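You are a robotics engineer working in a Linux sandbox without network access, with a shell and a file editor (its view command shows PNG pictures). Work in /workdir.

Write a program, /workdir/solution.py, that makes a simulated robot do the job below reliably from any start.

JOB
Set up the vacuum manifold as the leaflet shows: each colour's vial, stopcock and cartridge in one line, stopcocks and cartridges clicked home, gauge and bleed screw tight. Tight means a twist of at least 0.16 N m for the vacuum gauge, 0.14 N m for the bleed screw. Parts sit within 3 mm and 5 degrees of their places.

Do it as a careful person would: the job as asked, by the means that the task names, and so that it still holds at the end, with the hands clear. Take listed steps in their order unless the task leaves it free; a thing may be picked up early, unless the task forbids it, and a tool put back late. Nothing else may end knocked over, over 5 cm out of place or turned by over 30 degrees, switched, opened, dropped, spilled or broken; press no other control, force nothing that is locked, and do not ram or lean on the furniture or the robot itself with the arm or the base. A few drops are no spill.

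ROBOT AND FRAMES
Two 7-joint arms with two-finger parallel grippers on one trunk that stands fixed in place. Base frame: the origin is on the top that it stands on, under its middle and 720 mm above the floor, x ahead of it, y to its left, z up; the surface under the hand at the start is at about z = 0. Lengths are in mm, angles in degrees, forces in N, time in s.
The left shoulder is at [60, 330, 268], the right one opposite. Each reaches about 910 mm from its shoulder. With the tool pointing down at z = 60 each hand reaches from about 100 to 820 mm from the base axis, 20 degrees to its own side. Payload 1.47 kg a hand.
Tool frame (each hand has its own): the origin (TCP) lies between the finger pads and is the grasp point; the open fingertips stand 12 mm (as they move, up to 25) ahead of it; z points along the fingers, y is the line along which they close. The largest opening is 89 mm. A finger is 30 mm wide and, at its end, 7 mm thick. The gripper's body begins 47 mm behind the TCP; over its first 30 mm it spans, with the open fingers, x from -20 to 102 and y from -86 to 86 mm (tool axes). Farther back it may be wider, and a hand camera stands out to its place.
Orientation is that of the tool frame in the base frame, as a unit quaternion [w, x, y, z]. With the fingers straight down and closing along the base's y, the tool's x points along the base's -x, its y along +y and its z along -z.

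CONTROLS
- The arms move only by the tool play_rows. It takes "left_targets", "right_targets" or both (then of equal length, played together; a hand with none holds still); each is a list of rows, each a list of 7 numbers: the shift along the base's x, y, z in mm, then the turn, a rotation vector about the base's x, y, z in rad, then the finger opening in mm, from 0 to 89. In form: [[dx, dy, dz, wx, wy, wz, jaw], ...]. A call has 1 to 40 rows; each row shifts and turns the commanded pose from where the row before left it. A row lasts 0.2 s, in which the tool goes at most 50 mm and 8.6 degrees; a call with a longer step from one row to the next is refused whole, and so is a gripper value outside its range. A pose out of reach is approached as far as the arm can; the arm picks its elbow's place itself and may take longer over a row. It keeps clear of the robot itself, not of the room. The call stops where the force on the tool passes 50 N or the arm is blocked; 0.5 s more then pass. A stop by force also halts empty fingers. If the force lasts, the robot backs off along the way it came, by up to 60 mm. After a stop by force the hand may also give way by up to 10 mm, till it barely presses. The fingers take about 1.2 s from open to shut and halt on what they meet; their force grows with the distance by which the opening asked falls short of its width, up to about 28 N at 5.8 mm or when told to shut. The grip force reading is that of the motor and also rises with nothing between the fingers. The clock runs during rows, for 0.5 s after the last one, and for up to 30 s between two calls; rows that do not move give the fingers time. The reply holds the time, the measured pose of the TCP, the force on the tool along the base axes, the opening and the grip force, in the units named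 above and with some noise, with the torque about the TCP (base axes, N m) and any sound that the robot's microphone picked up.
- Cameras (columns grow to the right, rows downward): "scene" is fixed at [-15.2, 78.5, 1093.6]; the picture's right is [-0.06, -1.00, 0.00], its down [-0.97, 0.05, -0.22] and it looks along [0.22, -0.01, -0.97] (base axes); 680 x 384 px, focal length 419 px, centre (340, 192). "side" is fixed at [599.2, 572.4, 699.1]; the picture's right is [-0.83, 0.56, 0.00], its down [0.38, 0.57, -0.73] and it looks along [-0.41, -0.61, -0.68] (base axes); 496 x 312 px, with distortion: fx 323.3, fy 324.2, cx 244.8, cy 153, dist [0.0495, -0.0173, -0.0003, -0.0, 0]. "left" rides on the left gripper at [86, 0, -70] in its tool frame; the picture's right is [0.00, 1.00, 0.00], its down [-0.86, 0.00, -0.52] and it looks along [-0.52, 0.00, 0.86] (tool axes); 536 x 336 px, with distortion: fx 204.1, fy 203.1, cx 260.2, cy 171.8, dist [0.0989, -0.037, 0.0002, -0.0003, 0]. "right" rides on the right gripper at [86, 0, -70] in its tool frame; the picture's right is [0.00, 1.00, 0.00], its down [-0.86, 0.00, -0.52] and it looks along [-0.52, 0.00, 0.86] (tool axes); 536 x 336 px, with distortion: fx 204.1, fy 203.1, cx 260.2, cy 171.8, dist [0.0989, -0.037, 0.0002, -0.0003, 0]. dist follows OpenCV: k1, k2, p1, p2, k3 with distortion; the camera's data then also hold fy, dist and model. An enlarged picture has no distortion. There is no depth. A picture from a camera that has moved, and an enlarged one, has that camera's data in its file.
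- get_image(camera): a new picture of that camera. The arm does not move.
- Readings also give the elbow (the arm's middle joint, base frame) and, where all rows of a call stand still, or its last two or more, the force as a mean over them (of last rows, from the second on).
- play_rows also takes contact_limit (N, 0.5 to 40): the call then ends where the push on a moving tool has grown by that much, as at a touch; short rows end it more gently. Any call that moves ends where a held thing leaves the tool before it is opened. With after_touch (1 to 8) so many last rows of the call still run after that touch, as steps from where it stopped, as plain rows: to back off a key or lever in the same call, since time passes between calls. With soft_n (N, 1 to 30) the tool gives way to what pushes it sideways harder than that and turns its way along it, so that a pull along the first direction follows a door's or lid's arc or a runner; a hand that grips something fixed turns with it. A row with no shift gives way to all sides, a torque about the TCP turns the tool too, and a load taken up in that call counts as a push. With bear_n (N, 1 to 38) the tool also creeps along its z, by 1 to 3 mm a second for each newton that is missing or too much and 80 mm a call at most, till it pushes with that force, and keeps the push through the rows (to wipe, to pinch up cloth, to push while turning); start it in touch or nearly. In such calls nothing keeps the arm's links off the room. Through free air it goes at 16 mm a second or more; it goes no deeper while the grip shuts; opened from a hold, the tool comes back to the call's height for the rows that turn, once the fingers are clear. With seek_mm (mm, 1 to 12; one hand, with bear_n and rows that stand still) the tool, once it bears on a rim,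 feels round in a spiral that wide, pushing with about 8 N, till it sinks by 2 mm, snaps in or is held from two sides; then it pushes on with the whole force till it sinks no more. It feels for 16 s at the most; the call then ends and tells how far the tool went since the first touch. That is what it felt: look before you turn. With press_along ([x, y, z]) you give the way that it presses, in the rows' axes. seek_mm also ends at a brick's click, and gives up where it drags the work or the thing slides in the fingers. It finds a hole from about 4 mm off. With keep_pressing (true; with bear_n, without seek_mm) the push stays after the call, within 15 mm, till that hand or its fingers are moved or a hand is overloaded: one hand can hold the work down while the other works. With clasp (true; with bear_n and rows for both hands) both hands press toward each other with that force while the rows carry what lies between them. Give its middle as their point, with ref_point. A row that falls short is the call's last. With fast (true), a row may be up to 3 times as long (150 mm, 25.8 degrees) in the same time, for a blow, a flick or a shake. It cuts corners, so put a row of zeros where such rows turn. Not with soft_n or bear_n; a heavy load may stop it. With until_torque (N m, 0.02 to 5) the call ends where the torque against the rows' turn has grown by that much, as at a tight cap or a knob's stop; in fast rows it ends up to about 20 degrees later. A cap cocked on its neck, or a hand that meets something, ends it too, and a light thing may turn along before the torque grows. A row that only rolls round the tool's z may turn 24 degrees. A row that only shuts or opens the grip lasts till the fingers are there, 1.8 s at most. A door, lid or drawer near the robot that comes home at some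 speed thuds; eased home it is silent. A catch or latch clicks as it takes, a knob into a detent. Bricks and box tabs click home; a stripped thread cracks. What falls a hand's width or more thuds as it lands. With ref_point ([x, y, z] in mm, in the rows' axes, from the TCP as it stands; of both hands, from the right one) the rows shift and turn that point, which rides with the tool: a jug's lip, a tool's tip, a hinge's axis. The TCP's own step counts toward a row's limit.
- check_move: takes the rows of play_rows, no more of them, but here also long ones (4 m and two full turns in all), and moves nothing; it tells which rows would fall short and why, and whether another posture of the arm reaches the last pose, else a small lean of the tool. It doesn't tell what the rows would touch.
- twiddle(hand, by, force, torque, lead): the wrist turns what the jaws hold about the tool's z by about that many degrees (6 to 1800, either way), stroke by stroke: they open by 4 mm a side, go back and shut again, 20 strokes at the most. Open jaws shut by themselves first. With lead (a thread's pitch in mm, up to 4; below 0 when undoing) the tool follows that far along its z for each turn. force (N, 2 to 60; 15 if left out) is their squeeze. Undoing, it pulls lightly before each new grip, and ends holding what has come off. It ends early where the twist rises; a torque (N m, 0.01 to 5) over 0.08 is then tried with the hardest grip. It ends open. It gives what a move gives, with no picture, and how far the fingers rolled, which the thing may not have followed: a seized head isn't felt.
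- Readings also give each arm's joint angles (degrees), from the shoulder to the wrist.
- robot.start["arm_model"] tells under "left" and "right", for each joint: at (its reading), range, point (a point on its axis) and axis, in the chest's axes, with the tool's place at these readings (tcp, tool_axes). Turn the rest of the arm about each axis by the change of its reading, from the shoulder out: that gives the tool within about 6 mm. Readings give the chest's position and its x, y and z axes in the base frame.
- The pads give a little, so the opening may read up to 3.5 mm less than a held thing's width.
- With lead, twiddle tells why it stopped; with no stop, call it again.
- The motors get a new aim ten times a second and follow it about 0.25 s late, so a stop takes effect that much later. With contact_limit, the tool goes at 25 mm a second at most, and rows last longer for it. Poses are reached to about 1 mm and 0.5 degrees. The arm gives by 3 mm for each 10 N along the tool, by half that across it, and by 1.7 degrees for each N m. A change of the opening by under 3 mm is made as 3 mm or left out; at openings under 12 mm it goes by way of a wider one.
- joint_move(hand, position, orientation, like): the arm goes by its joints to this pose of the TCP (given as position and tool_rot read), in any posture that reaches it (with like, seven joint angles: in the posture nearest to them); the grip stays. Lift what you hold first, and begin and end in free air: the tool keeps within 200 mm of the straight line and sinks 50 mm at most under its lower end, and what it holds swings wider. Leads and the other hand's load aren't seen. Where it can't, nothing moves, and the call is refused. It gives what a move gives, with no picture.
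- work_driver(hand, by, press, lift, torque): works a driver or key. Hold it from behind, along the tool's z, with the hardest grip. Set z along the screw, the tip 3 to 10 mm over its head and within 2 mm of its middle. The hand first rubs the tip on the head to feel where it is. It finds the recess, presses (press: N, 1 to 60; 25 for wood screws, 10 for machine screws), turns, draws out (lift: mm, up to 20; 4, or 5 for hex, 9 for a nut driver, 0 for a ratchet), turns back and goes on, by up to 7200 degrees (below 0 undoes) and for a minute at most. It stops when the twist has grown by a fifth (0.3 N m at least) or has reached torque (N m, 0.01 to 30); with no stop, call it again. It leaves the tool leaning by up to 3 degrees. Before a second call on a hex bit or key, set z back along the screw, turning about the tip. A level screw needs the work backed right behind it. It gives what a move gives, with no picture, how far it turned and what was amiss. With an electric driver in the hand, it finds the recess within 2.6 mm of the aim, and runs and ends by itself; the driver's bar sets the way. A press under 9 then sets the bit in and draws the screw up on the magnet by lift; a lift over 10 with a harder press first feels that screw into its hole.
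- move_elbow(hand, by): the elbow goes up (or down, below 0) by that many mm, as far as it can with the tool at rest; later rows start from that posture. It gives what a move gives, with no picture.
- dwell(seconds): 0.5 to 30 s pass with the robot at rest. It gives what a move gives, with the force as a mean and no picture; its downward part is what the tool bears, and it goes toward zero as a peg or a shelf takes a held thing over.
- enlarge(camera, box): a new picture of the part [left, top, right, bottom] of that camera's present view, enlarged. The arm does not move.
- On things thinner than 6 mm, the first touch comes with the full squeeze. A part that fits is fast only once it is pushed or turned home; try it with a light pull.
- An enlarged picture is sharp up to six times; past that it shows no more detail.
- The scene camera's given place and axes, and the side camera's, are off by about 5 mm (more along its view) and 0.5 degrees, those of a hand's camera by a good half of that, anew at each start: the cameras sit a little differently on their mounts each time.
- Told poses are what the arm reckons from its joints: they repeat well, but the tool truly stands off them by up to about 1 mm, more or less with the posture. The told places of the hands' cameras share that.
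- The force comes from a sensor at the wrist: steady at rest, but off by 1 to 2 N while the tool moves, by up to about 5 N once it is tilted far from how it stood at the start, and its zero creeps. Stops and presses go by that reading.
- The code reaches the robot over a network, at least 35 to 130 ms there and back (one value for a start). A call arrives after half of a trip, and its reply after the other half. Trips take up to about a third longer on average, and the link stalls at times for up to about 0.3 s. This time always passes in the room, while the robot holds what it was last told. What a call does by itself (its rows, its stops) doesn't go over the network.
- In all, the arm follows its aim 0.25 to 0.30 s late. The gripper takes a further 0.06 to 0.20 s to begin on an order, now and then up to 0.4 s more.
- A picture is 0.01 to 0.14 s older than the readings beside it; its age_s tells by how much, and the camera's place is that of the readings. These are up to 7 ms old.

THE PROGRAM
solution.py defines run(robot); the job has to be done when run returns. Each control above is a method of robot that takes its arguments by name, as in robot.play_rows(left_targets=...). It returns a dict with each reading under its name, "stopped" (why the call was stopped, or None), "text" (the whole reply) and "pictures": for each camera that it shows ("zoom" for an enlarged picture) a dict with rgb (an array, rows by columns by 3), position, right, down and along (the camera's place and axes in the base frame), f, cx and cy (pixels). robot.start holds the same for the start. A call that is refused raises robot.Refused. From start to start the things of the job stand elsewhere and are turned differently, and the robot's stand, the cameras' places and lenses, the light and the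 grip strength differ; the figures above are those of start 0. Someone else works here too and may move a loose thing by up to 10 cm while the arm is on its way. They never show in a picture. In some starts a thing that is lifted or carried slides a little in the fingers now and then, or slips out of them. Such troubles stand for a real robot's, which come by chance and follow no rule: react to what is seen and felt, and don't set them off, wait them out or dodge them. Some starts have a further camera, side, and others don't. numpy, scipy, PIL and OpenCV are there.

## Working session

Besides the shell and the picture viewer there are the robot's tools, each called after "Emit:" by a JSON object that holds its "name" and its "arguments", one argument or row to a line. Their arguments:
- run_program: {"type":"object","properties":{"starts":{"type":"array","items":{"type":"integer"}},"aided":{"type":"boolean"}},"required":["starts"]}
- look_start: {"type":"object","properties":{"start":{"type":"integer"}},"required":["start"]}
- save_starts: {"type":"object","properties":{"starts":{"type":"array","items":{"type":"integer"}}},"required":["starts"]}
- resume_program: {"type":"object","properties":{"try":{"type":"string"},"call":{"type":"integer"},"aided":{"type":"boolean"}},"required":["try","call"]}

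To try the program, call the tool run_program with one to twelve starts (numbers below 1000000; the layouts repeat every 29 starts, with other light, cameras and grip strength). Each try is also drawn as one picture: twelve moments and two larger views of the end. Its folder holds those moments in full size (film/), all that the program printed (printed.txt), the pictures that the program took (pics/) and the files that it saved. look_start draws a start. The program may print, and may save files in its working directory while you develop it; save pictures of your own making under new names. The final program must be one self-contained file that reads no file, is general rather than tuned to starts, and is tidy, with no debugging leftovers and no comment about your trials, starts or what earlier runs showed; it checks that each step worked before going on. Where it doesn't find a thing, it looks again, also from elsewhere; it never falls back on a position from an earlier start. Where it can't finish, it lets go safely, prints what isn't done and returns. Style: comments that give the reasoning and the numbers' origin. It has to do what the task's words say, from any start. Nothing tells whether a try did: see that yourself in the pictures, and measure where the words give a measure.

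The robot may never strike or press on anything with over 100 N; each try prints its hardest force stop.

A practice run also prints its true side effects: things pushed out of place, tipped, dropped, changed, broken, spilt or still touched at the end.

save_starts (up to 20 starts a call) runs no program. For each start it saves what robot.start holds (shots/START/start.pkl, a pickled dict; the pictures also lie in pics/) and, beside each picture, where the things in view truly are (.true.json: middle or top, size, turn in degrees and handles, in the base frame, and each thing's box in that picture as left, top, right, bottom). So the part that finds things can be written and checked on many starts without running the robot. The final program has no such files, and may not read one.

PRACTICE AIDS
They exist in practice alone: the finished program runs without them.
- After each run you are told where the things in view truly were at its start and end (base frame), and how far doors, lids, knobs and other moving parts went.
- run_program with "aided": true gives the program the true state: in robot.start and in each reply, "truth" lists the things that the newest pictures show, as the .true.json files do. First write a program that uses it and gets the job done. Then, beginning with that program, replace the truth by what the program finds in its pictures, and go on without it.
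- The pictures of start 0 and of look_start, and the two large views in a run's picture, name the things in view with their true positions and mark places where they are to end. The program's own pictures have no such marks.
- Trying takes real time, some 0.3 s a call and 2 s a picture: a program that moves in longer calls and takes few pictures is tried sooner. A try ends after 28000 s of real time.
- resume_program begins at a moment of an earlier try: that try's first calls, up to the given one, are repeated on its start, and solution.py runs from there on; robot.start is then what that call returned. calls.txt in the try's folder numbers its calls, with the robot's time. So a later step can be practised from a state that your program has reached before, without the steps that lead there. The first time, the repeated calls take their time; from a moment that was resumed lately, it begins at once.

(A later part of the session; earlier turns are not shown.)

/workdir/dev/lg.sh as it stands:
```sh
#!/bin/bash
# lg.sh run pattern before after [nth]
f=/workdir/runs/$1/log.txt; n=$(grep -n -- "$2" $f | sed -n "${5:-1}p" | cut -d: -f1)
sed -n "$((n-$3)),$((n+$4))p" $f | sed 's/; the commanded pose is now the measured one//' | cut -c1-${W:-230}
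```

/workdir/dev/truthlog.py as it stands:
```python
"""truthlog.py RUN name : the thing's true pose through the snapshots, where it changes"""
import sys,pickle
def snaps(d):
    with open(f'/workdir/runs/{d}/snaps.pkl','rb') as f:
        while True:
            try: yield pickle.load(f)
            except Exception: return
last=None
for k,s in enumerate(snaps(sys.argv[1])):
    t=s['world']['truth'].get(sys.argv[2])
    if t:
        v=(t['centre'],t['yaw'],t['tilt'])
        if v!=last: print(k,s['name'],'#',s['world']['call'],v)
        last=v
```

```bash
cd /workdir && grep -h -E "^  lever|^HOME .*stopcock" runs/033_*/log.txt | cut -c1-120 | awk '/lever/{s=s" "$2} /HOME/{print $2, s, "|", $(NF-1), $NF; s=""}' | paste - - | column -t | cut -c1-160; cat dev/src/09_dev.py
```

```text
# DEV<
import pickle, time, traceback
LOGFILE = None
def note(*a):
    global LOGFILE
    if LOGFILE is None: LOGFILE = open('log.txt', 'w')
    def f(x):
        if isinstance(x, np.ndarray):
            if x.shape == (4, 4): return '[%s z%s x%s]' % (np.round(x[:3, 3], 1).tolist(), np.round(x[:3, 2], 3).tolist(), np.round(x[:3, 0], 2).tolist())
            return np.round(x, 2).tolist()
        return round(float(x), 2) if isinstance(x, (float, np.floating)) else x
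    print(*[f(x) for x in a], file=LOGFILE, flush=True)
def trace(arm, control, arguments, reply):
    extra = [l for l in reply['text'].split('\n') if not l.startswith(('left_', 'right_', 'chest', 'time', 'truth', 'left joints', 'right joints'))]
    if control == 'check_move':
        if 'short' in reply['text']: note('   .', arm.name, control, extra)
        return
    opts = {k: v for k, v in arguments.items() if not k.endswith('targets') and k not in ('hand', 'position', 'orientation', 'like', 'press_along')}
    if 'like' in arguments: opts['dq'] = round(float(np.abs(arm.read('joint angles') - arguments['like']).max()), 1)
    note('   .', '%.1f' % reply.get('time', 0), '#%d' % NCALL[0], arm.name[0], control[:5], opts or '', arm.read('position'), 'F', arm.read('ft_force'), 'gap', arm.gap, [e[:260] for e in extra] or '')
TRUTH = {}
NPIC = [0]
NCALL = [0]
def keep_truth(reply):
    reply['pictures']['zoom']['index'] = NPIC[0]
    NPIC[0] += 1
    TRUTH.clear(); TRUTH.update({t['name'].replace('collection ', ''): t for t in reply.get('truth') or []})
def error(thing, pose):
    t = TRUTH.get('manifold tank' if thing.name == 'tank' else thing.name)
    if t is None or pose is None: return 'pic #%d' % NCALL[0]
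    return 'pic #%d err %s tilt %.0f/%s yaw %s' % (NCALL[0], np.round(place(pose, thing.shape.middle) - t['centre'], 1).tolist(), angle(pose[:3, 2], Z), t['tilt'], t['yaw'])
JOB = []
SNAPS = [0, None, 0]
def dev_pack(x):
    job = JOB[0]
    if isinstance(x, View): return ('@view', x.camera.arm.name, x.indices, x.world)
    if isinstance(x, Arm): return ('@arm', x.name)
    if isinstance(x, Thing) and x in job.room.things: return ('@thing', job.room.things.index(x))
    if isinstance(x, Thing): return None
    if isinstance(x, (list, tuple, set)): return [dev_pack(y) for y in x]
    if isinstance(x, SimpleNamespace): return ('@ns', {k: dev_pack(v) for k, v in vars(x).items()})
    return None if callable(x) else x
def dev_arms():
    job = JOB[0]
    return dict(readings={k: v for k, v in job.arms[0].readings.items() if k.startswith(('left_', 'right_', 'time'))},
                arms=[(dev_pack(a.load), None if a.grip is None else a.grip.copy(), a.opening, a.camera.correction, a.camera.gains) for a in job.arms])
def dev_world():
    job = JOB[0]
    return dict(dev_arms(), poses=[t.pose for t in job.room.things], leads=[list(getattr(t, 'leads', [])) for t in job.room.things],
                home=dev_pack(job.scout.home), failures=dev_pack(job.planner.failures), truth=dict(TRUTH), call=NCALL[0])
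def dev_wrap(cls, name, quiet=False):
    f = getattr(cls, name)
    def g(self, *a, **k):
        if not JOB or (SNAPS[2] and quiet): return f(self, *a, **k)
        if SNAPS[1] is None: SNAPS[1] = open('snaps.pkl', 'wb')
        n = SNAPS[0]; SNAPS[0] += 1
        pickle.dump(dict(cls=cls.__name__, name=name, self=dev_pack(self) if isinstance(self, Arm) else None, args=dev_pack(a), kw={q: dev_pack(v) for q, v in k.items()}, world=dev_world()), SNAPS[1]); SNAPS[1].flush()
        t = time.process_time(); SNAPS[2] += quiet
        if not quiet: note('@%d' % n, name)
        try: return f(self, *a, **k)
        finally:
            SNAPS[2] -= quiet
            if quiet or time.process_time() - t > 3: note('@%d' % n, name, 'took %.1f' % (time.process_time() - t))
    setattr(cls, name, g)
class DevStop(Exception): pass
class DevRobot:
    def __init__(s, r): s.r = r; s.start = r.start; s.Refused = r.Refused
    def __getattr__(s, k):
        def f(**a):
            NCALL[0] += 1
            if NCALL[0] > DEV_CALLS or NPIC[0] > 400: raise DevStop()
            return getattr(s.r, k)(**a)
        return f
def dev_install():
    for name in ('locate', 'track', 'fit_grip', 'find_line', 'find_leads', 'calibrate', 'sight_manifold', 'fit_lever'): dev_wrap(Scout, name)
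    for name in ('picking', 'seating', 'meeting', 'staging', 'raking'): dev_wrap(Planner, name, True)
    init, recover, travel = View.__init__, Job.recover, Arm.travel
    def new_init(self, pictures, camera):
        init(self, pictures, camera); self.indices = [p['index'] for p in pictures]; self.world = dev_arms()
    View.__init__ = new_init
    count = [0]
    def new_recover(self, s):
        count[0] += 1
        if count[0] > DEV_SETBACKS: raise DevStop()
        recover(self, s)
    Job.recover = new_recover
    def new_travel(self, goal):
        try: travel(self, goal)
        except NoWay as e:
            n = SNAPS[0]; SNAPS[0] += 1
            if SNAPS[1] is None: SNAPS[1] = open('snaps.pkl', 'wb')
            pickle.dump(dict(cls='Arm', name='travel', self=dev_pack(self), args=[goal], kw={}, world=dev_world()), SNAPS[1]); SNAPS[1].flush()
            note('@%d' % n, 'NOWAY', e); raise
    Arm.travel = new_travel
DEV_SETBACKS = 12
DEV_CALLS = 1300
def run(robot):
    dev_install()
    JOB.append(Job(DevRobot(robot)))
    try: JOB[0].work()
    except DevStop: print('dev stop')
    except Exception:
        note(traceback.format_exc()); print(traceback.format_exc()[-700:])
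    note('CPU', time.process_time())
# DEV>bash: column: command not found
```

```bash
cd /workdir && for f in runs/03[23]_*/log.txt; do awk '/^SET .*stopcock/{s=""} /^  seek stopcock/{s=s" S"} /^  lever/{s=s" "$2} /^HOME .*stopcock/{printf "%s[%s]%s  ", substr($2,1,1), s, $NF; s=""}' $f; echo " $(basename $(dirname $f))"; done; cat dev/src/05_scout.py | sed -n '330,567p'
```

```text
g[ -2.91 -0.04]-93.0  b[ -1.48]-90.0  r[ S 7.21 0.9]-87.0  y[ -0.4]-90.0   032_start177
r[ 1.89 -0.68]-90.0  y[ -0.74]-89.0  b[ -0.46]-90.0  g[ 0.7]-88.0   032_start179
g[ 1.75 -0.37]-92.0  y[ -1.43]-92.0  r[ 1.76 -0.2]-91.0  b[ 1.23]-89.0   032_start181
r[ 0.31]-90.0  g[ 0.55]-89.0  y[ -3.04 -0.89]-90.0  b[ -1.51 -1.11]-91.0   032_start182
r[ -0.12]-92.0  b[ 0.08]-91.0  g[ -0.02]-92.0  y[ -0.11]-93.0   032_start183
y[ -0.7]-89.0  g[ S 2.7 -1.63 0.76]-90.0  b[ 1.25]-87.0  r[ -0.3]-89.0   032_start184
b[ 0.29]-90.0  r[ -2.52 -0.92]-87.0  g[ -0.93]-91.0  y[ 2.16 1.19]-91.0   032_start185
r[ 0.19]-91.0  y[ -2.23 -0.38]-91.0  b[ -1.4]-92.0  g[ -0.15]-93.0   032_start187
y[ -0.46]-91.0  r[ 43.62 -0.88]-89.0  g[ -1.3]-93.0  b[ 0.28]-89.0   032_start188
y[ S 3.22 -0.11]-90.0  g[ 0.7]-90.0  b[ S]-90.0  r[ -2.03 -0.26]-91.0   032_start189
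b[ 1.3]-90.0  g[ 1.36]-90.0  y[ -1.33]-93.0  r[ S 2.57 1.65 -0.5]-92.0   032_start190
y[ 0.44]-90.0  b[ 1.1]-87.0  r[ -0.99]-91.0  g[ -2.1 -1.38]-92.0   032_start191
y[ -2.76 1.5]-89.0  b[ 3.22 0.73]-92.0  g[ 0.53]-89.0   033_start180
g[ 0.93]-92.0  r[ 1.36]-90.0  y[ 0.5]-88.0  b[ 0.36]-91.0   033_start186
r[ -0.23]-91.0  b[ 0.04]-91.0  y[ 1.06]-91.0  g[ -0.51]-91.0   033_start192
b[ -0.15]-89.0  y[ -2.29 1.43]-88.0  r[ S -5.31 32.32 -43.0]-93.0  g[ 0.45]-89.0   033_start193
r[ 4.1 -0.63]-94.0  b[ -0.91]-94.0  g[ 1.71 0.82]-92.0  y[ S 2.91 -0.06]-93.0   033_start194
y[ 1.55 1.6 -1.47]-92.0  g[ S 16.45 1.29]-90.0  r[ -3.28 -0.98]-90.0  b[ -2.33 -0.31]-89.0   033_start195
g[ -2.02 1.22]-87.0  r[ S 9.67 0.32]-84.0  b[ S 15.69 0.24]-89.0  y[ -0.33]-89.0   033_start196
b[ 1.98 1.29]-92.0  y[ 2.9 -0.45]-90.0  g[ -2.71 -0.26]-89.0  r[ -0.13]-90.0   033_start197
g[ -1.14]-92.0  r[ 0.03]-91.0  b[ -1.19]-92.0  y[ -1.94 -1.31]-92.0   033_start198
b[ 0.02]-92.0  g[ -1.95 0.07]-89.0  r[ 0.47]-91.0  y[ 2.56 0.45]-93.0   033_start199
r[ 3.12 -0.79]-91.0  y[ 0.39]-92.0  b[ -24.48 -0.14]-91.0  g[ -0.18]-92.0   033_start202
y[ 1.74 -0.51]-90.0  b[ -1.15]-92.0  g[ -0.68]-90.0  r[ -1.15]-92.0   033_start220
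                if q is not None:
                    cost += max(22 - sight_gap, 0) / 6 + arm.strain(q) + 0.4 * np.abs(q - arm.joints).max()
                    usable.append((cost, q, way))
            if len(usable) == 24:
                break
        for _, q, way in sorted(usable, key=lambda u: u[0])[:4]:
            try:
                if arm.other.clearance_from(way) < 70 and not arm.other.load:
                    arm.other.park()
                arm.travel(q)
                return True
            except NoWay:
                continue
        return False

    def overview(self, arm, y, yaw):
        """A wide view from over the leaflet's height; the camera looks across the bench's middle."""
        toward_camera = pointing_down(yaw)[:, 0]
        for draw in (0, 0.3, 0.6):      # nearer to the easy spot in front of the arm, if need be
            spot = (1 - draw) * (np.array([350, y, 435]) + 80 * toward_camera) + draw * (arm.shoulder + (340, 0, 160))
            q = arm.posture(frame(spot, pointing_down(yaw)))
            if q is not None:
                try:
                    if arm.other.clearance_from(spot[None]) < 250 and not arm.other.load:
                        arm.other.park()
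                    arm.travel(q)
                    break
                except NoWay:
                    continue
        return arm.camera.panorama()

    def overviews(self, round_, arms=None):
        """Two wide views by each free hand. Each round takes them from other places."""
        middle = 0 if self.tank.pose is None else self.tank.pose[1, 3] - 55
        spread, yaws = ((240, (180, 0)), (400, (150, 30)), (120, (230, 310)))[round_ % 3]
        return [self.overview(arm, middle + arm.side * spread, yaw)
                for yaw in yaws for arm in arms or self.arms if not arm.load]

    def survey(self):
        """Find everything and calibrate the cameras; says whether the tank was found."""
        views = []
        for round_ in range(3):
            views += self.overviews(round_)
            self.tank.pose = self.find_line(self.tank, views)
            if self.tank.pose is not None:
                break
        else:
            return False
        self.find_furniture(views)
        self.lid.pose = self.find_line(self.lid, views)
        close, rings = [], place(self.tank.pose, (0, -6, RING_HEIGHT))
        for arm in self.arms:
            # A camera's offset turns with the hand, so it shows between views of unlike heading.
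            headings = [X, -X]
            for _ in range(4):
                def new_heading(tool, sight):
                    steep = abs(sight @ self.tank.pose[:3, 1]) < 0.35      # over the long walls
                    return 2 * (not steep) - min(angle(tool[:3, 0], h) for h in headings) / 15
                if self.go_and_see(arm, rings, new_heading, (self.tank,), 230):
                    close.append(arm.camera.look(rings, 190))
                    headings.append(arm.pose[:3, 0])
        self.calibrate(views + close)
        self.find_furniture(views)
        self.lid.pose = self.find_line(self.lid, views)
        self.take_stock(views)
        return True

    def take_stock(self, views):
        """Put each loose part where the wide views suggest, and the vials' holder under them."""
        self.find_leads(self.loose(), views)
        for part in self.loose():
            part.pose = part.leads[0] if part.leads else None
        feet = [p.pose[:3, 3] for p in self.loose() if p.kind == "vial" and p.pose is not None and p.pose[2, 2] > 0.9]
        if len(feet) > 1:
            holder, axes = self.holders[1], axes_along(Z, np.linalg.svd(feet - np.mean(feet, 0))[2][0])
            poses = [frame(np.mean(feet, 0) * (1, 1, 0) + k * axes[:, 0], axes) for k in (0, -23, 23)]
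            holder.pose = max((fit([v], holder.shape, poses, LEVEL) for v in views), key=lambda f: f[0])[1]
            note('vial holder', holder.pose, poses[0])  # DEV

    def close_views(self, arm, point, through, span, earlier):
        """Two views of a point, at least 28 degrees apart so that they tell its height, and
        if possible unlike the earlier ones."""
        views = []

        def apart(tool, sight):
            if any(angle(sight, v.eye - point) < 28 for v in views):
                return np.inf
            return 2 * any(angle(sight, v.eye - point) < 20 for v in earlier)

        for _ in range(2):
            for eye in (arm, arm.other):
                if not eye.load and self.go_and_see(eye, point, apart, through):
                    views.append(eye.camera.look(point, span))
                    break
        return views

    def examine(self, part, arm):
        """Find the part exactly: where it was last, then round there, then on the whole bench."""
        visits = []     # each place gets up to three, from different sides
        for round_ in range(4):
            guesses, start = ([part.pose] if part.pose is not None else []) + part.leads, len(visits)
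            while guesses and len(visits) < start + 4:
                part.pose, part.leads = guesses.pop(0), []
                point = part.middle
                earlier = [views for place_, views in visits if norm(point - place_) < 25]
                if len(earlier) > 1 + (round_ > 1):
                    continue
                views = self.close_views(arm, point, (part,), 260 if part is self.lid else 150, sum(earlier, []))
                visits.append((point, views))
                if len(views) < 2:
                    continue
                pose = self.find_line(part, views) if part is self.lid else self.locate(part, views)
                if pose is not None:
                    part.pose, part.leads = pose, []
                    self.check_neighbours(part, views)
                    return
                # It may have been moved by a hand's width or have rolled, so look wider from here.
                guesses = part.leads + self.guesses(part, [views[-1].camera.panorama()]) + guesses
            part.pose = None
            if round_ < 3:
                part.leads = self.guesses(part, self.overviews(round_))
        raise Setback(f"the {part.name} can't be found")

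    def guesses(self, part, views):
        if part is self.lid:
            return [pose for pose in [self.find_line(part, views)] if pose is not None]
        self.find_leads([part], views)
        return part.leads[:2]

    def check_neighbours(self, part, views):
        """The fingers pass within millimetres of what lies next to the part, so refit that too."""
        for thing in self.loose() + self.holders:
            if thing is part or thing.pose is None or thing.distance(part.middle) > part.shape.radius + 45:
                continue
            if thing in self.holders:
                self.track(thing, views, (3, 3, 0.05, 0.05, 0.05, 1), 0.25)
            elif all(v.shows(thing.middle) for v in views):
                pose = self.locate(thing, views)
                thing.pose = thing.pose if pose is None else pose


    # -- the manifold, and what a hand holds

    @property
    def top(self):
        return self.lid if self.lid in self.home else self.tank

    def sight_manifold(self, view):
        """The pose of the tank, or of the lid once that is on, if it is about where it was; or None."""
        # What has been clicked onto the lid hides its ports, but shows its place just as well.
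        fitted = [p for p in self.home if p.kind in ("stopcock", "cartridge")]
        solids = [s.moved(p.line + (p.seat - LID_HEIGHT) * Z) for p in fitted for s in p.shape.solids if s.round]
        whole = Thing(self.top.name, Shape(*self.top.shape.solids, *solids), self.top.pose)
        screens = [t for t in self.screens() if t is not self.top and t not in fitted]
        return whole.pose if self.track(whole, [view], least=0.35, screens=screens) else None

    def follow(self, arm, point):
        """Correct the manifold's pose from where the arm is; it is loose, and may have been moved."""
        top, before, start = self.top, self.top.pose, arm.pose
        seen = self.sight_manifold(arm.camera.look(point, 170))
        if seen is not None:
            top.pose = seen
        else:
            for round_ in range(3):
                top.pose = self.find_line(top, self.overviews(round_, [arm.other]))
                if top.pose is not None:
                    break
            arm.other.park()
            if top.pose is None:
                top.pose = before
                raise Setback(f"the {top.name} can't be found")
            if norm(place(top.pose @ inverse(before), point) - point) < 3:
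                top.pose = before       # which was seen from nearer
        self.tank.pose = levelled(top.pose, 0)
        for part in self.home:
            part.pose = self.seat(part, part.spins[0])
        if norm(place(top.pose @ inverse(before), point) - point) > 8 or norm(arm.pose - start).max() > 3:
            raise Moved("the manifold has moved")

    def fit_grip(self, arm, views):
        """Correct the held part's pose in the hand; gives how far its ends were off, or None.

        Between flat pads it can only slide along them and swivel about the line of closing. One
        view tells little along its own line of sight, so that way it is then left as it is.
        """
        part, tool = arm.load, arm.pose
        pose = tool @ arm.grip
        axes = axes_along(views[0].eye - place(pose, part.shape.middle), tool[:3, 1])
        single = len(views) == 1 and part is not self.lid
        stray = np.array((1, 6, 0.2, 10, 1, 1) if single else (1.5, 6, 6, 10, 3, 3))
        poses = [shifted(p, k * axes[:, 1]) for k in (0, -5, 5)
                 for p in turned_copies(pose, tool[:3, 1], (0, -12, 12, -25, 25), part.stem + part.length * Z)]
        screens = self.screens()
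        score, found = fit(views, part.shape, pose, stray * (1, 1, 1, 0.3, 1, 1), axes, screens, (3, 2, 1.2))
        other_score, other = fit(views, part.shape, poses, stray, axes, screens)
        if other_score > score + 0.08:
            score, found = other_score, other
        if len(views) > 1:      # the two arms' errors differ, so the hand that is to act has the last word
            found = fit(views[:1], part.shape, found, (2, 2, 0.2, 1, 1, 1), axes, screens, (3, 2, 1.2))[1]
        if part.kind == "stopcock":
            found = self.fit_lever(part, found, views)
        if len(part.spins) > 1:     # a round part shows no turn about its axis
            found = frame(found[:3, 3], axes_along(found[:3, 2], pose[:3, 0]))
        ends = np.array([(0, 0, 0), (0, 0, part.length)])
        note('fit_grip', part.name, len(views), score, 'tip,top moved', place(inverse(tool) @ found, ends) - place(arm.grip, ends), 'grip', inverse(tool) @ found, error(part, found))  # DEV
        if score < 0.33:
            return None
        arm.grip = inverse(tool) @ found
        return norm(place(found, ends) - place(pose, ends)).max()

    def fit_lever(self, stopcock, pose, views):
        """The pose put right in its turn about the stopcock's axis, which only the lever shows."""
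        poses = turned_copies(pose, pose[:3, 2], sorted(range(-48, 49, 4), key=abs))
        for shape, play in ((LEVER, 0.05), (stopcock.shape, 0.5)):
            poses = fit(views, shape, poses, (play,) * 5 + (5,), pose[:3, :3], self.screens(), (1.2, 1.2))[1]
        return poses

    def look_at_load(self, eye, arm):
        return eye.camera.look(place(arm.pose @ arm.grip, arm.load.shape.middle), 2 * arm.load.shape.radius + 45)

    def check_grip(self, arm):
        """See how the part sits in the hand. If it has slid, the other camera gives the depth."""
        own = self.look_at_load(arm, arm)
        moved = self.fit_grip(arm, [own])
        if moved is None or (moved > 2 and arm.load is not self.lid):
            point = place(arm.pose @ arm.grip, 6 * Z)

            def from_behind(tool, sight):
                """Square to the own camera's sight, and between the fingers."""
                hidden = hand_shape(arm.gap)[0].distance(
                    place(inverse(arm.pose), point + np.arange(5, 200, 5)[:, None] * sight)).min() < 2
                return np.inf if hidden else 3 * (abs(sight @ unit(own.eye - point)) + abs(sight @ arm.pose[:3, 1]))

            if self.go_and_see(arm.other, point, from_behind, reach=290, slant=50):
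                moved = self.fit_grip(arm, [self.look_at_load(eye, arm) for eye in (arm, arm.other)])
                arm.other.park()
        if moved is None:
            raise Setback(f"the {arm.load.name} isn't seen in the hand")
```

```bash
cd /workdir && cat dev/snap.py; cat dev/src/03_vision.py | sed -n '1,210p'; grep -n "LEVER" -A6 dev/src/02_shapes.py | head -60
```

```text
"""R=Snaps('016_start0'); job,call,args=R.load(k) restores the world at snapshot @k with the CURRENT source."""
import sys,pickle,glob,json,numpy as np,cv2
sys.path.insert(0,'/workdir/dev')
from vt import S,draw,label,mont,geo
from types import SimpleNamespace
def fmt(x):
    if isinstance(x,np.ndarray):
        if x.shape==(4,4): return '[%s z%s x%s]'%(np.round(x[:3,3],1).tolist(),np.round(x[:3,2],3).tolist(),np.round(x[:3,0],2).tolist())
        return np.round(x,2).tolist()
    return round(float(x),2) if isinstance(x,(float,np.floating)) else x
def loud(): S.note=lambda *a: print(*[fmt(x) for x in a])
def quiet(): S.note=lambda *a: None
loud()
class Snaps:
    def __init__(s,d):
        s.dir=glob.glob(f'/workdir/runs/{d}')[0]; s.start=int(s.dir.split('start')[-1]); s.snaps=[]
        with open(s.dir+'/snaps.pkl','rb') as f:
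            while True:
                try: s.snaps.append(pickle.load(f))
                except Exception: break
        s.files=sorted(glob.glob(s.dir+'/pics/*_zoom.png'),key=lambda f:int(f.split('/')[-1].split('_')[0]))
        class R:
            start=pickle.load(open(f'/workdir/shots/{s.start%29}/start.pkl','rb'))
            class Refused(Exception): pass
        s.job=S.Job(R)
    def arms(s,w):
        s.job.arms[0].readings.update(w['readings'])
        for a,(load,grip,opening,corr,gains) in zip(s.job.arms,w['arms']):
            a.load,a.grip,a.opening=s.unpack(load),None if grip is None else grip.copy(),opening
            a.camera.correction=corr
            if gains is not None: a.camera.gains=gains
    def unpack(s,x):
        if isinstance(x,tuple) and x and isinstance(x[0],str):
            if x[0]=='@arm': return s.job.arms[x[1]=='right']
            if x[0]=='@thing': return s.job.room.things[x[1]]
            if x[0]=='@ns': return SimpleNamespace(**{k:s.unpack(v) for k,v in x[1].items()})
            if x[0]=='@view':
                s.arms(x[3]); v=S.View([geo.load(s.files[i]) for i in x[2]],s.job.arms[x[1]=='right'].camera); v.files=[s.files[i] for i in x[2]]; return v
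        if isinstance(x,list): return [s.unpack(y) for y in x]
        return x
    def load(s,k):
        sn=s.snaps[k]; w=sn['world']; job=s.job
        args=s.unpack(sn['args']); kw={q:s.unpack(v) for q,v in sn['kw'].items()}
        s.arms(w)
        for t,p,l in zip(job.room.things,w['poses'],w['leads']):
            t.pose=p
            if hasattr(t,'leads'): t.leads=list(l)
        job.scout.home.clear(); job.scout.home.update(s.unpack(w['home']))
        job.planner.failures[:]=[tuple(f) for f in s.unpack(w['failures'])]; job.planner.known.clear()
        S.TRUTH.clear(); S.TRUTH.update(w['truth']); S.NCALL[0]=w['call']
        owner={'Scout':job.scout,'Planner':job.planner,'Arm':s.unpack(sn['self']),'Job':job}[sn['cls']]
        s.truth=w['truth']; s.name=sn['name']; s.args=args; s.kw=kw
        return getattr(owner,sn['name']),args,kw
    def redo(s,k):
        f,a,kw=s.load(k); return f(*a,**kw)
    def find(s,name): return [k for k,x in enumerate(s.snaps) if x['name']==name]
    def show(s,k,size=300):
        """pictures of a snapshot's fit, after redoing it"""
        f,a,kw=s.load(k); r=f(*a,**kw); sc=s.job.scout
        if s.name=='fit_grip': thing=a[0].load; pose=a[0].pose@a[0].grip
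        else: thing=a[0]; pose=r if isinstance(r,np.ndarray) else thing.pose
        if pose is None: return [label(cv2.resize(np.clip(v.rgb,0,255).astype(np.uint8)[...,::-1],(size,size)),f'{k} none') for v in a[1]]
        return [label(draw(v,thing.shape,pose,size,screens=sc.screens(),span=max(2.6*thing.shape.radius,60) if thing.shape.radius<100 else 250),f'{s.start}@{k} {s.name} {thing.name}') for v in a[1][:4]]
def sheet(ims,cols=5,out='/workdir/view/a.png'):
    while len(ims)%cols: ims.append(np.zeros_like(ims[0]))
    cv2.imwrite(out,np.vstack([np.hstack(ims[i:i+cols]) for i in range(0,len(ims),cols)]))
if __name__=='__main__':
    ims=[]
    for spec in sys.argv[1:]:
        d,ks=spec.split(':'); R=Snaps(d)
        for k in ks.split(','): ims+=R.show(int(k))
    sheet(ims,min(len(ims),4))

# ---------------------------------------------------------------------------------------------
# Pictures, and fitting shapes to them
# ---------------------------------------------------------------------------------------------

def feature(rgb, look):
    """How much each pixel has this look, scaled so that a sure edge steps by about 1 or more."""
    r, g, b = rgb[..., 0], rgb[..., 1], rgb[..., 2]
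    if look == "white":
        return np.log(np.minimum(np.minimum(r, g), b) + 12) / 0.12
    if look == "dark":
        return np.log(g + 12) / -0.12
    if look == "any":
        # Bare steel may match the bench in brightness, yet differ from it in tint.
        return (np.log(g + 12) + 1j * np.log((b + 12) / (r + 12))) / 0.05
    excess = {"red": lambda: (r - np.maximum(g, b) - 0.6 * np.abs(g - b)) / (r + 15) / 0.45,
              "yellow": lambda: (np.minimum(r, g) - b) / (np.maximum(r, g) + 15) / 0.5,
              "green": lambda: (g - np.maximum(r, b)) / (g + 15) / 0.35,
              "blue": lambda: (b - np.maximum(r, g)) / (b + 15) / 0.45}[look]()
    return 3 * np.clip(excess, 0, 1)


class View:
    """An enlarged picture, which has no distortion, or several from one spot joined into one."""

    def __init__(self, pictures, camera):
        first = pictures[0]
        self.camera, self.f = camera, first["f"]
        self.hands = camera.arm.bodies() + camera.arm.other.bodies()     # as they stood just then
        self.told = frame(first["position"], Rotation.from_matrix(
            np.array([first["right"], first["down"], first["along"]]).T).as_matrix())
        # Each picture's corners, in pixels of the first one and from the optical axis.
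        spans = [(np.array([(0, 0), p["rgb"].shape[1::-1]]) - (p["cx"], p["cy"])) * self.f / p["f"]
                 for p in pictures]
        self.centre = -np.min(spans, (0, 1))
        self.size = tuple(np.round(np.max(spans, (0, 1)) + self.centre).astype(int))
        self.rgb = np.full((*self.size[::-1], 3), np.median(first["rgb"], (0, 1)), np.float32)
        for picture, span in zip(pictures, spans):
            scale = self.f / picture["f"]
            warp = np.c_[np.eye(2) * scale, span[0] + self.centre + (scale - 1) / 2]
            cv2.warpAffine(picture["rgb"].astype(np.float32), warp, self.size, self.rgb,
                           borderMode=cv2.BORDER_TRANSPARENT)
        self.rgb = cv2.GaussianBlur(self.rgb, (0, 0), 0.7) * camera.balance(self.rgb)

    @property
    def pose(self):
        return self.told @ self.camera.correction

    @property
    def eye(self):
        return self.pose[:3, 3]

    def pixel(self, points):
        p = place(inverse(self.pose), points)
        return self.f * p[..., :2] / np.maximum(p[..., 2:], 1) + self.centre - 0.5

    def shows(self, points):
        uv = self.pixel(points)
        return ((uv > 2) & (uv < np.array(self.size) - 3)).all(-1)

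    def ray(self, pixel):
        return self.pose[:3, :3] @ unit([*(np.asarray(pixel) + 0.5 - self.centre), self.f])

    def at_height(self, ray, height):
        return self.eye + ray * (height - self.eye[2]) / min(ray[2], -1e-3)

    def sample(self, uv):
        uv = uv.astype(np.float32)      # OpenCV takes under 32768 rows at a time
        return np.concatenate([cv2.remap(self.rgb, uv[k:k + 30000], None, cv2.INTER_LINEAR,
                                         borderMode=cv2.BORDER_REPLICATE)
                               for k in range(0, len(uv), 30000)])

    def patches(self, colour):
        """Rays to the patches of a colour that have the size of a part, a port or a ring."""
        mask = (feature(self.rgb, colour) > 1.4).astype(np.uint8)
        _, _, stats, centres = cv2.connectedComponentsWithStats(mask)
        rays = []
        for area, centre in zip(stats[1:, 4], centres[1:]):
            ray = self.ray(centre)
            depth = (self.at_height(ray, 20) - self.eye) @ self.pose[:3, 2]
            if ray[2] < -0.3 and 50 < area * (depth / self.f) ** 2 < 2500:
                rays.append(ray)
        return rays

    def coloured(self, points):
        """The share of these points at which the picture has one of the four colours."""
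        rgb = self.sample(self.pixel(points)[None])
        return np.mean(np.max([feature(rgb, c) for c in COLOURS], 0) > 1.2)

    def outlines(self, solid, look, area, cell, yaws=(0,), count=6, sides=None):
        """Level poses at which the solid's upper rim matches edges best, by a matched filter."""
        height = solid.middle[2] + solid.half[2]
        x, y = (np.arange(low, high, cell) for low, high in area)
        ground = np.stack([*np.meshgrid(x, y, indexing="ij"), np.full((len(x), len(y)), height)], -1)
        level = feature(cv2.GaussianBlur(self.sample(self.pixel(ground)), (0, 0), 0.8), look)
        # Slopes as complex numbers; squared, they lose their sign, for rims of no known contrast.
        power = 2 if look == "any" else 1
        slopes = [2 * (np.gradient(c, axis=0) + 1j * np.gradient(c, axis=1))
                  for c in (level.real, level.imag)]
        field = sum(s ** power for s in slopes)
        field = field / (np.abs(field) + 0.5) * self.shows(ground)
        flat = Solid(*[(-h, h) for h in solid.half], rims=(None, WHOLE), round_=solid.round)
        rim = [(e[0], e[2]) for e in flat.edges() if e[5] == WHOLE and (sides is None or sides(e[2]))]
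        reach = int(norm(solid.half[:2]) / cell) + 2
        best, heading = np.zeros((2, len(x), len(y)))
        for yaw in yaws:
            kernel = np.zeros((2 * reach + 1,) * 2, complex)
            for point, normal in rim:
                i, j = np.round((turn(Z, yaw) @ point)[:2] / cell).astype(int) + reach
                kernel[i, j] += complex(*(turn(Z, yaw) @ -normal)[:2]) ** power / len(rim)
            match = sum(cv2.filter2D(np.float32(part(field)), -1, np.float32(part(kernel)),
                                     borderType=cv2.BORDER_CONSTANT) for part in (np.real, np.imag))
            heading[match > best] = yaw
            best = np.maximum(best, match)
        poses = []
        for _ in range(count):
            i, j = np.unravel_index(best.argmax(), best.shape)
            if best[i, j] < 0.2:
                break
            poses.append(frame([x[i], y[j], 0], turn(Z, heading[i, j])))
            best[max(i - reach // 2, 0):i + reach // 2, max(j - reach // 2, 0):j + reach // 2] = 0
        return poses


def find_edges(view, shape, poses, reach, screens=()):
    """Look for the shape's edges within reach of where each pose puts them.

    Gives, for each edge sample in sight: the pose's number, the point, the way across the edge,
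    how far that way the picture's edge lies (mm), how sure it is (0 to 1), and the search's step.
    Last come the pose numbers of the samples that the screens hide or the picture misses.
    """
    points, tangents, face_a, face_b, outward, rules, looks = shape.edges
    axes, origins = poses[:, :3, :3], poses[:, :3, 3]
    eyes = np.einsum("hji,hj->hi", axes, view.eye - origins)
    a, b = (eyes @ n.T > (points * n).sum(1) for n in (face_a, face_b))
    h, i = np.nonzero(np.choose(rules, [a ^ b, a, a | b]))
    rays = unit(eyes[h] - points[i])
    world = np.einsum("nij,nj->ni", axes[h], points[i]) + origins[h]
    colours = np.where(rules[i] == NEAR, -1, looks[i])      # a band's end shows against any background
    bare, seen = ~shape.hides(points[i], rays, colours), view.shows(world)
    for screen in (*screens, *view.hands):
        aside = norm(np.cross(screen.middle - origins[0], unit(view.eye - origins[0])))
        if screen.shape is not shape and aside < screen.shape.radius + 2 * shape.radius:
            local = inverse(screen.pose)
            seen &= ~screen.shape.hides(place(local, world), unit(view.eye - world) @ local[:3, :3].T, colours)
    missed, seen = h[bare & ~seen], bare & seen
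    h, i, rays, world = h[seen], i[seen], rays[seen], world[seen]
    if not len(h):
        return h, world, world, *np.zeros((3, 0)), missed
    across = unit(np.cross(tangents[i], rays))
    across *= np.sign((across * outward[i]).sum(1))[:, None]
    across = np.einsum("nij,nj->ni", axes[h], across)
    uv = view.pixel(world)
    per_mm = view.pixel(world + across) - uv
    step = np.maximum(reach / 4, 1.1 / np.maximum(norm(per_mm), 0.1))
    rgb = view.sample(uv[:, None] + np.arange(-5, 6)[:, None] * (per_mm * step[:, None])[:, None])
    drop = np.zeros((len(h), 9))
    for k in np.unique(looks[i]):
        level = feature(rgb[looks[i] == k], LOOKS[k])
        change = level[:, :-2] - level[:, 2:]
        if LOOKS[k] == "any":       # a step either way, over and above a shadow's even slope
            change = np.abs(change - np.median(change.real, 1, keepdims=True))
        drop[looks[i] == k] = np.maximum(change, 0)
    # Take the nearest clear peak, so that a strong edge close by doesn't draw a faint one away.
    offsets = np.arange(-4, 5)
    padded = np.pad(drop, ((0, 0), (1, 1)))
    peaks = (drop >= padded[:, :-2]) & (drop >= padded[:, 2:])
    pick = (peaks * np.tanh(drop / 1.5) * (1 - 0.03 * offsets ** 2)).argmax(1)
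    left, peak, right = (padded[np.arange(len(h)), pick + k] for k in range(3))
    fine = 0.5 * (right - left) / np.maximum(2 * peak - left - right, 1e-6)
    return h, world, across, (offsets[pick] + fine) * step, np.minimum(peak, 1), step, missed


FREE = (30, 30, 30, 40, 40, 40)             # how far a fit may stray: mm along, degrees round x, y, z
LEVEL = (30, 30, 0.05, 0.05, 0.05, 40)      # for what rests on the table


def fit(views, shape, poses, stray=FREE, axes=np.eye(3), screens=(), reaches=(5, 5, 3, 2, 1.2)):
    """Move all these poses till the shape's edges lie on the pictures'; gives (score, pose).

    The score is the share of the edges that are met. stray is meant along and round axes.
    """
    poses = np.array(poses, float).reshape(-1, 4, 4)
    both = np.kron(np.eye(2), axes)
    prior = both @ np.diag(np.r_[stray[:3], np.radians(stray[3:])] ** -2.0) @ both.T
    strayed = np.zeros((len(poses), 6))
    for stage, reach in enumerate((*reaches, 1.2)):
        count = len(poses)
        middles = poses[:, :3, :3] @ shape.middle + poses[:, :3, 3]
        h, points, across, offset, sure, step, missed = map(
            np.concatenate, zip(*[find_edges(v, shape, poses, reach, screens) for v in views]))
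        met = sure ** 2 / (1 + (offset / np.maximum(step, 0.65)) ** 4)
        # A pose that leaves few edges in sight is marked down, or it would win too easily.
        score = np.bincount(h, met, count) / (
            np.bincount(h, minlength=count) + 0.25 * np.bincount(missed, minlength=count) + 3 * len(views))
        if stage == len(reaches):
            return score.max(), poses[score.argmax()]
        # Neighbouring samples err alike, so each counts as good to a few steps only.
        weight = sure ** 2 / (1 + (offset / (2 * step)) ** 2) ** 2 / (2 * step) ** 2
        slope = np.c_[across, np.cross(points - middles[h], across)]
        sums = np.zeros((count, 6, 7))
        np.add.at(sums, h, (weight[:, None] * slope)[:, :, None] * np.c_[slope, offset][:, None])
        move = np.linalg.solve(sums[:, :, :6] + prior, sums[:, :, 6:] - prior @ strayed[..., None])[..., 0]
        strayed += move
        poses[:, :3, :3] = Rotation.from_rotvec(move[:, 3:]).as_matrix() @ poses[:, :3, :3]
        poses[:, :3, 3] = middles + move[:, :3] - poses[:, :3, :3] @ shape.middle
        if stage >= 1:      # carry only the better half on
            keep = np.argsort(-score)[:max(4, count // 2)]
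            poses, strayed = poses[keep], strayed[keep]

155:LEVER = Shape(cylinder(6.5, (7, 28)), Solid((9.5, 11.7), (-1.8, 1.8), (8.6, 24.2), "white"))      # a stopcock's
156-# A leaflet's frame lies in its face, with x along the foot and y up the slope.
157-LEAFLET = Shape(Solid((-210, 210), (0, 298), (0, 0), "white", (None, WHOLE)),
158-                Solid((-215, 215), (0, 303), (-130, 0), clear=True))
159-LEAFLET_SLOPE = 63
160-
161-
--
195:                          LEVER.solids[1])
196-            self.length, self.spot, self.head = 28, 16.5, 10
197-            # It rolls until the lever meets the bench, 20 degrees below the level.
198-            self.rests = [(turn(X, 90) @ turn(Z, roll), 6.5) for roll in (-20, 200)] + [(upright, -7)]
199-            self.grips = [(7, 28, 18)]
200-            self.seat, self.mouth = 104, 7
201-            self.spins = [-90]          # the lever, along x, faces away from the lid's handle
```

```bash
cd /workdir && timeout 100 python dev/truthlog.py 033_start193 "red stopcock" | tail -12 | cut -c1-200; W=200 dev/lg.sh 033_start193 "^SET red stopcock" 0 30 | grep -v "^@"; nproc
```

```text
0 find_line # 28 ([486.0, -214.0, 6.0], -152.0, 90)
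124 fit_grip # 484 ([329.0, -99.0, 170.0], 135.0, 45)
129 sight_manifold # 498 ([323.0, 22.0, 143.0], -92.0, 1)
133 fit_lever # 506 ([322.0, 25.0, 122.0], -109.0, 2)
134 fit_lever # 508 ([322.0, 24.0, 123.0], -104.0, 2)
135 fit_lever # 510 ([322.0, 24.0, 122.0], -136.0, 2)
136 locate # 524 ([322.0, 24.0, 118.0], -93.0, 0)
169 sight_manifold # 628 ([321.0, 22.0, 118.0], -93.0, 0)
178 fit_lever # 650 ([321.0, 23.0, 118.0], -93.0, 0)
SET red stopcock left [[324.2, 21.7, 150.9] z[0.001, 0.0, -1.0] x[-1.0, -0.01, -0.0]] cost 1.76
   . 1021.3 #495 l joint {'dq': 1.2} [324.1, 21.8, 196.2] F [-0.2, -0.3, -0.2] gap 12.8 
   . 1022.3 #497 l play_  [324.4, 21.6, 177.8] F [-0.3, -0.6, 0.2] gap 12.8 
track manifold lid 0.69 [[330.8, -40.0, 86.0] z[-0.0, 0.0, 1.0] x[-0.0, -1.0, 0.0]] moved 1.28 pic #498 err [-0.2, 1.0, 4.0] tilt 0/0 yaw -90.0
fit_grip red stopcock 1 0.68 tip,top moved [[-0.01, 0.76, 0.24], [0.57, 0.68, 0.24]] grip [[-0.3, 0.8, 47.2] z[0.02, -0.003, -1.0] x[1.0, 0.04, 0.02]] pic #499 err [-1.1, 0.4, 1.8] tilt 1/1 yaw -92.0
   . 1023.8 #500 l play_  [325.3, 22.5, 177.6] F [-0.3, -0.3, 0.2] gap 12.8 
   . 1024.9 #501 l dwell {'seconds': 0.5} [325.2, 22.4, 177.6] F [-0.2, -0.4, 0.1] gap 12.8 
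   . 1027.2 #502 l play_ {'contact_limit': 4} [325.5, 22.2, 162.4] F [-0.2, -0.3, 0.2] gap 12.8 
   . 1028.1 #503 l play_  [325.6, 23.3, 162.7] F [-0.3, -0.3, 0.1] gap 12.8 
   . 1030.7 #504 l play_ {'bear_n': 5, 'soft_n': 2} [326.2, 21.8, 159.5] F [-0.2, -0.2, 5.1] gap 12.8 
  light stopcock [0.46, -0.36, 8.33]
   . 1045.1 #505 l play_ {'bear_n': 9, 'seek_mm': 4} [322.2, 24.3, 151.7] F [-0.9, -0.8, -0.1] gap 12.0 ['the left tool went since the first touch: [-4.0, 2.4, -7.7]', 'stopped in row 10 (left hand): 
  seek stopcock [-3.82, 2.14, 0.53]
  lever -5.31
   . 1046.2 #507 l play_  [322.1, 24.2, 152.7] F [-0.2, -0.3, 0.0] gap 12.0 
  lever 32.32
   . 1048.1 #509 l play_  [321.6, 23.4, 152.3] F [-0.2, 0.0, 0.0] gap 12.0 
  lever -43.0
   . 1050.3 #511 l play_  [322.5, 23.9, 152.8] F [-0.5, -1.6, 1.0] gap 12.0 
   . 1053.0 #512 l play_ {'bear_n': 22, 'soft_n': 7.333333333333333} [323.4, 23.4, 146.5] F [-5.1, 4.6, 22.0] gap 12.0 ['heard: snap']
  firm stopcock [-2.32, 0.83, -4.47]
   . 1053.9 #513 l play_  [323.3, 23.6, 146.6] F [-1.0, -1.6, 11.0] gap 12.0 
   . 1054.7 #514 l play_  [323.3, 23.6, 146.6] F [1.4, -4.3, 4.1] gap 12.0 
   . 1055.6 #515 l play_  [323.3, 23.6, 146.5] F [1.5, -2.1, 4.9] gap 12.0 
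2
```

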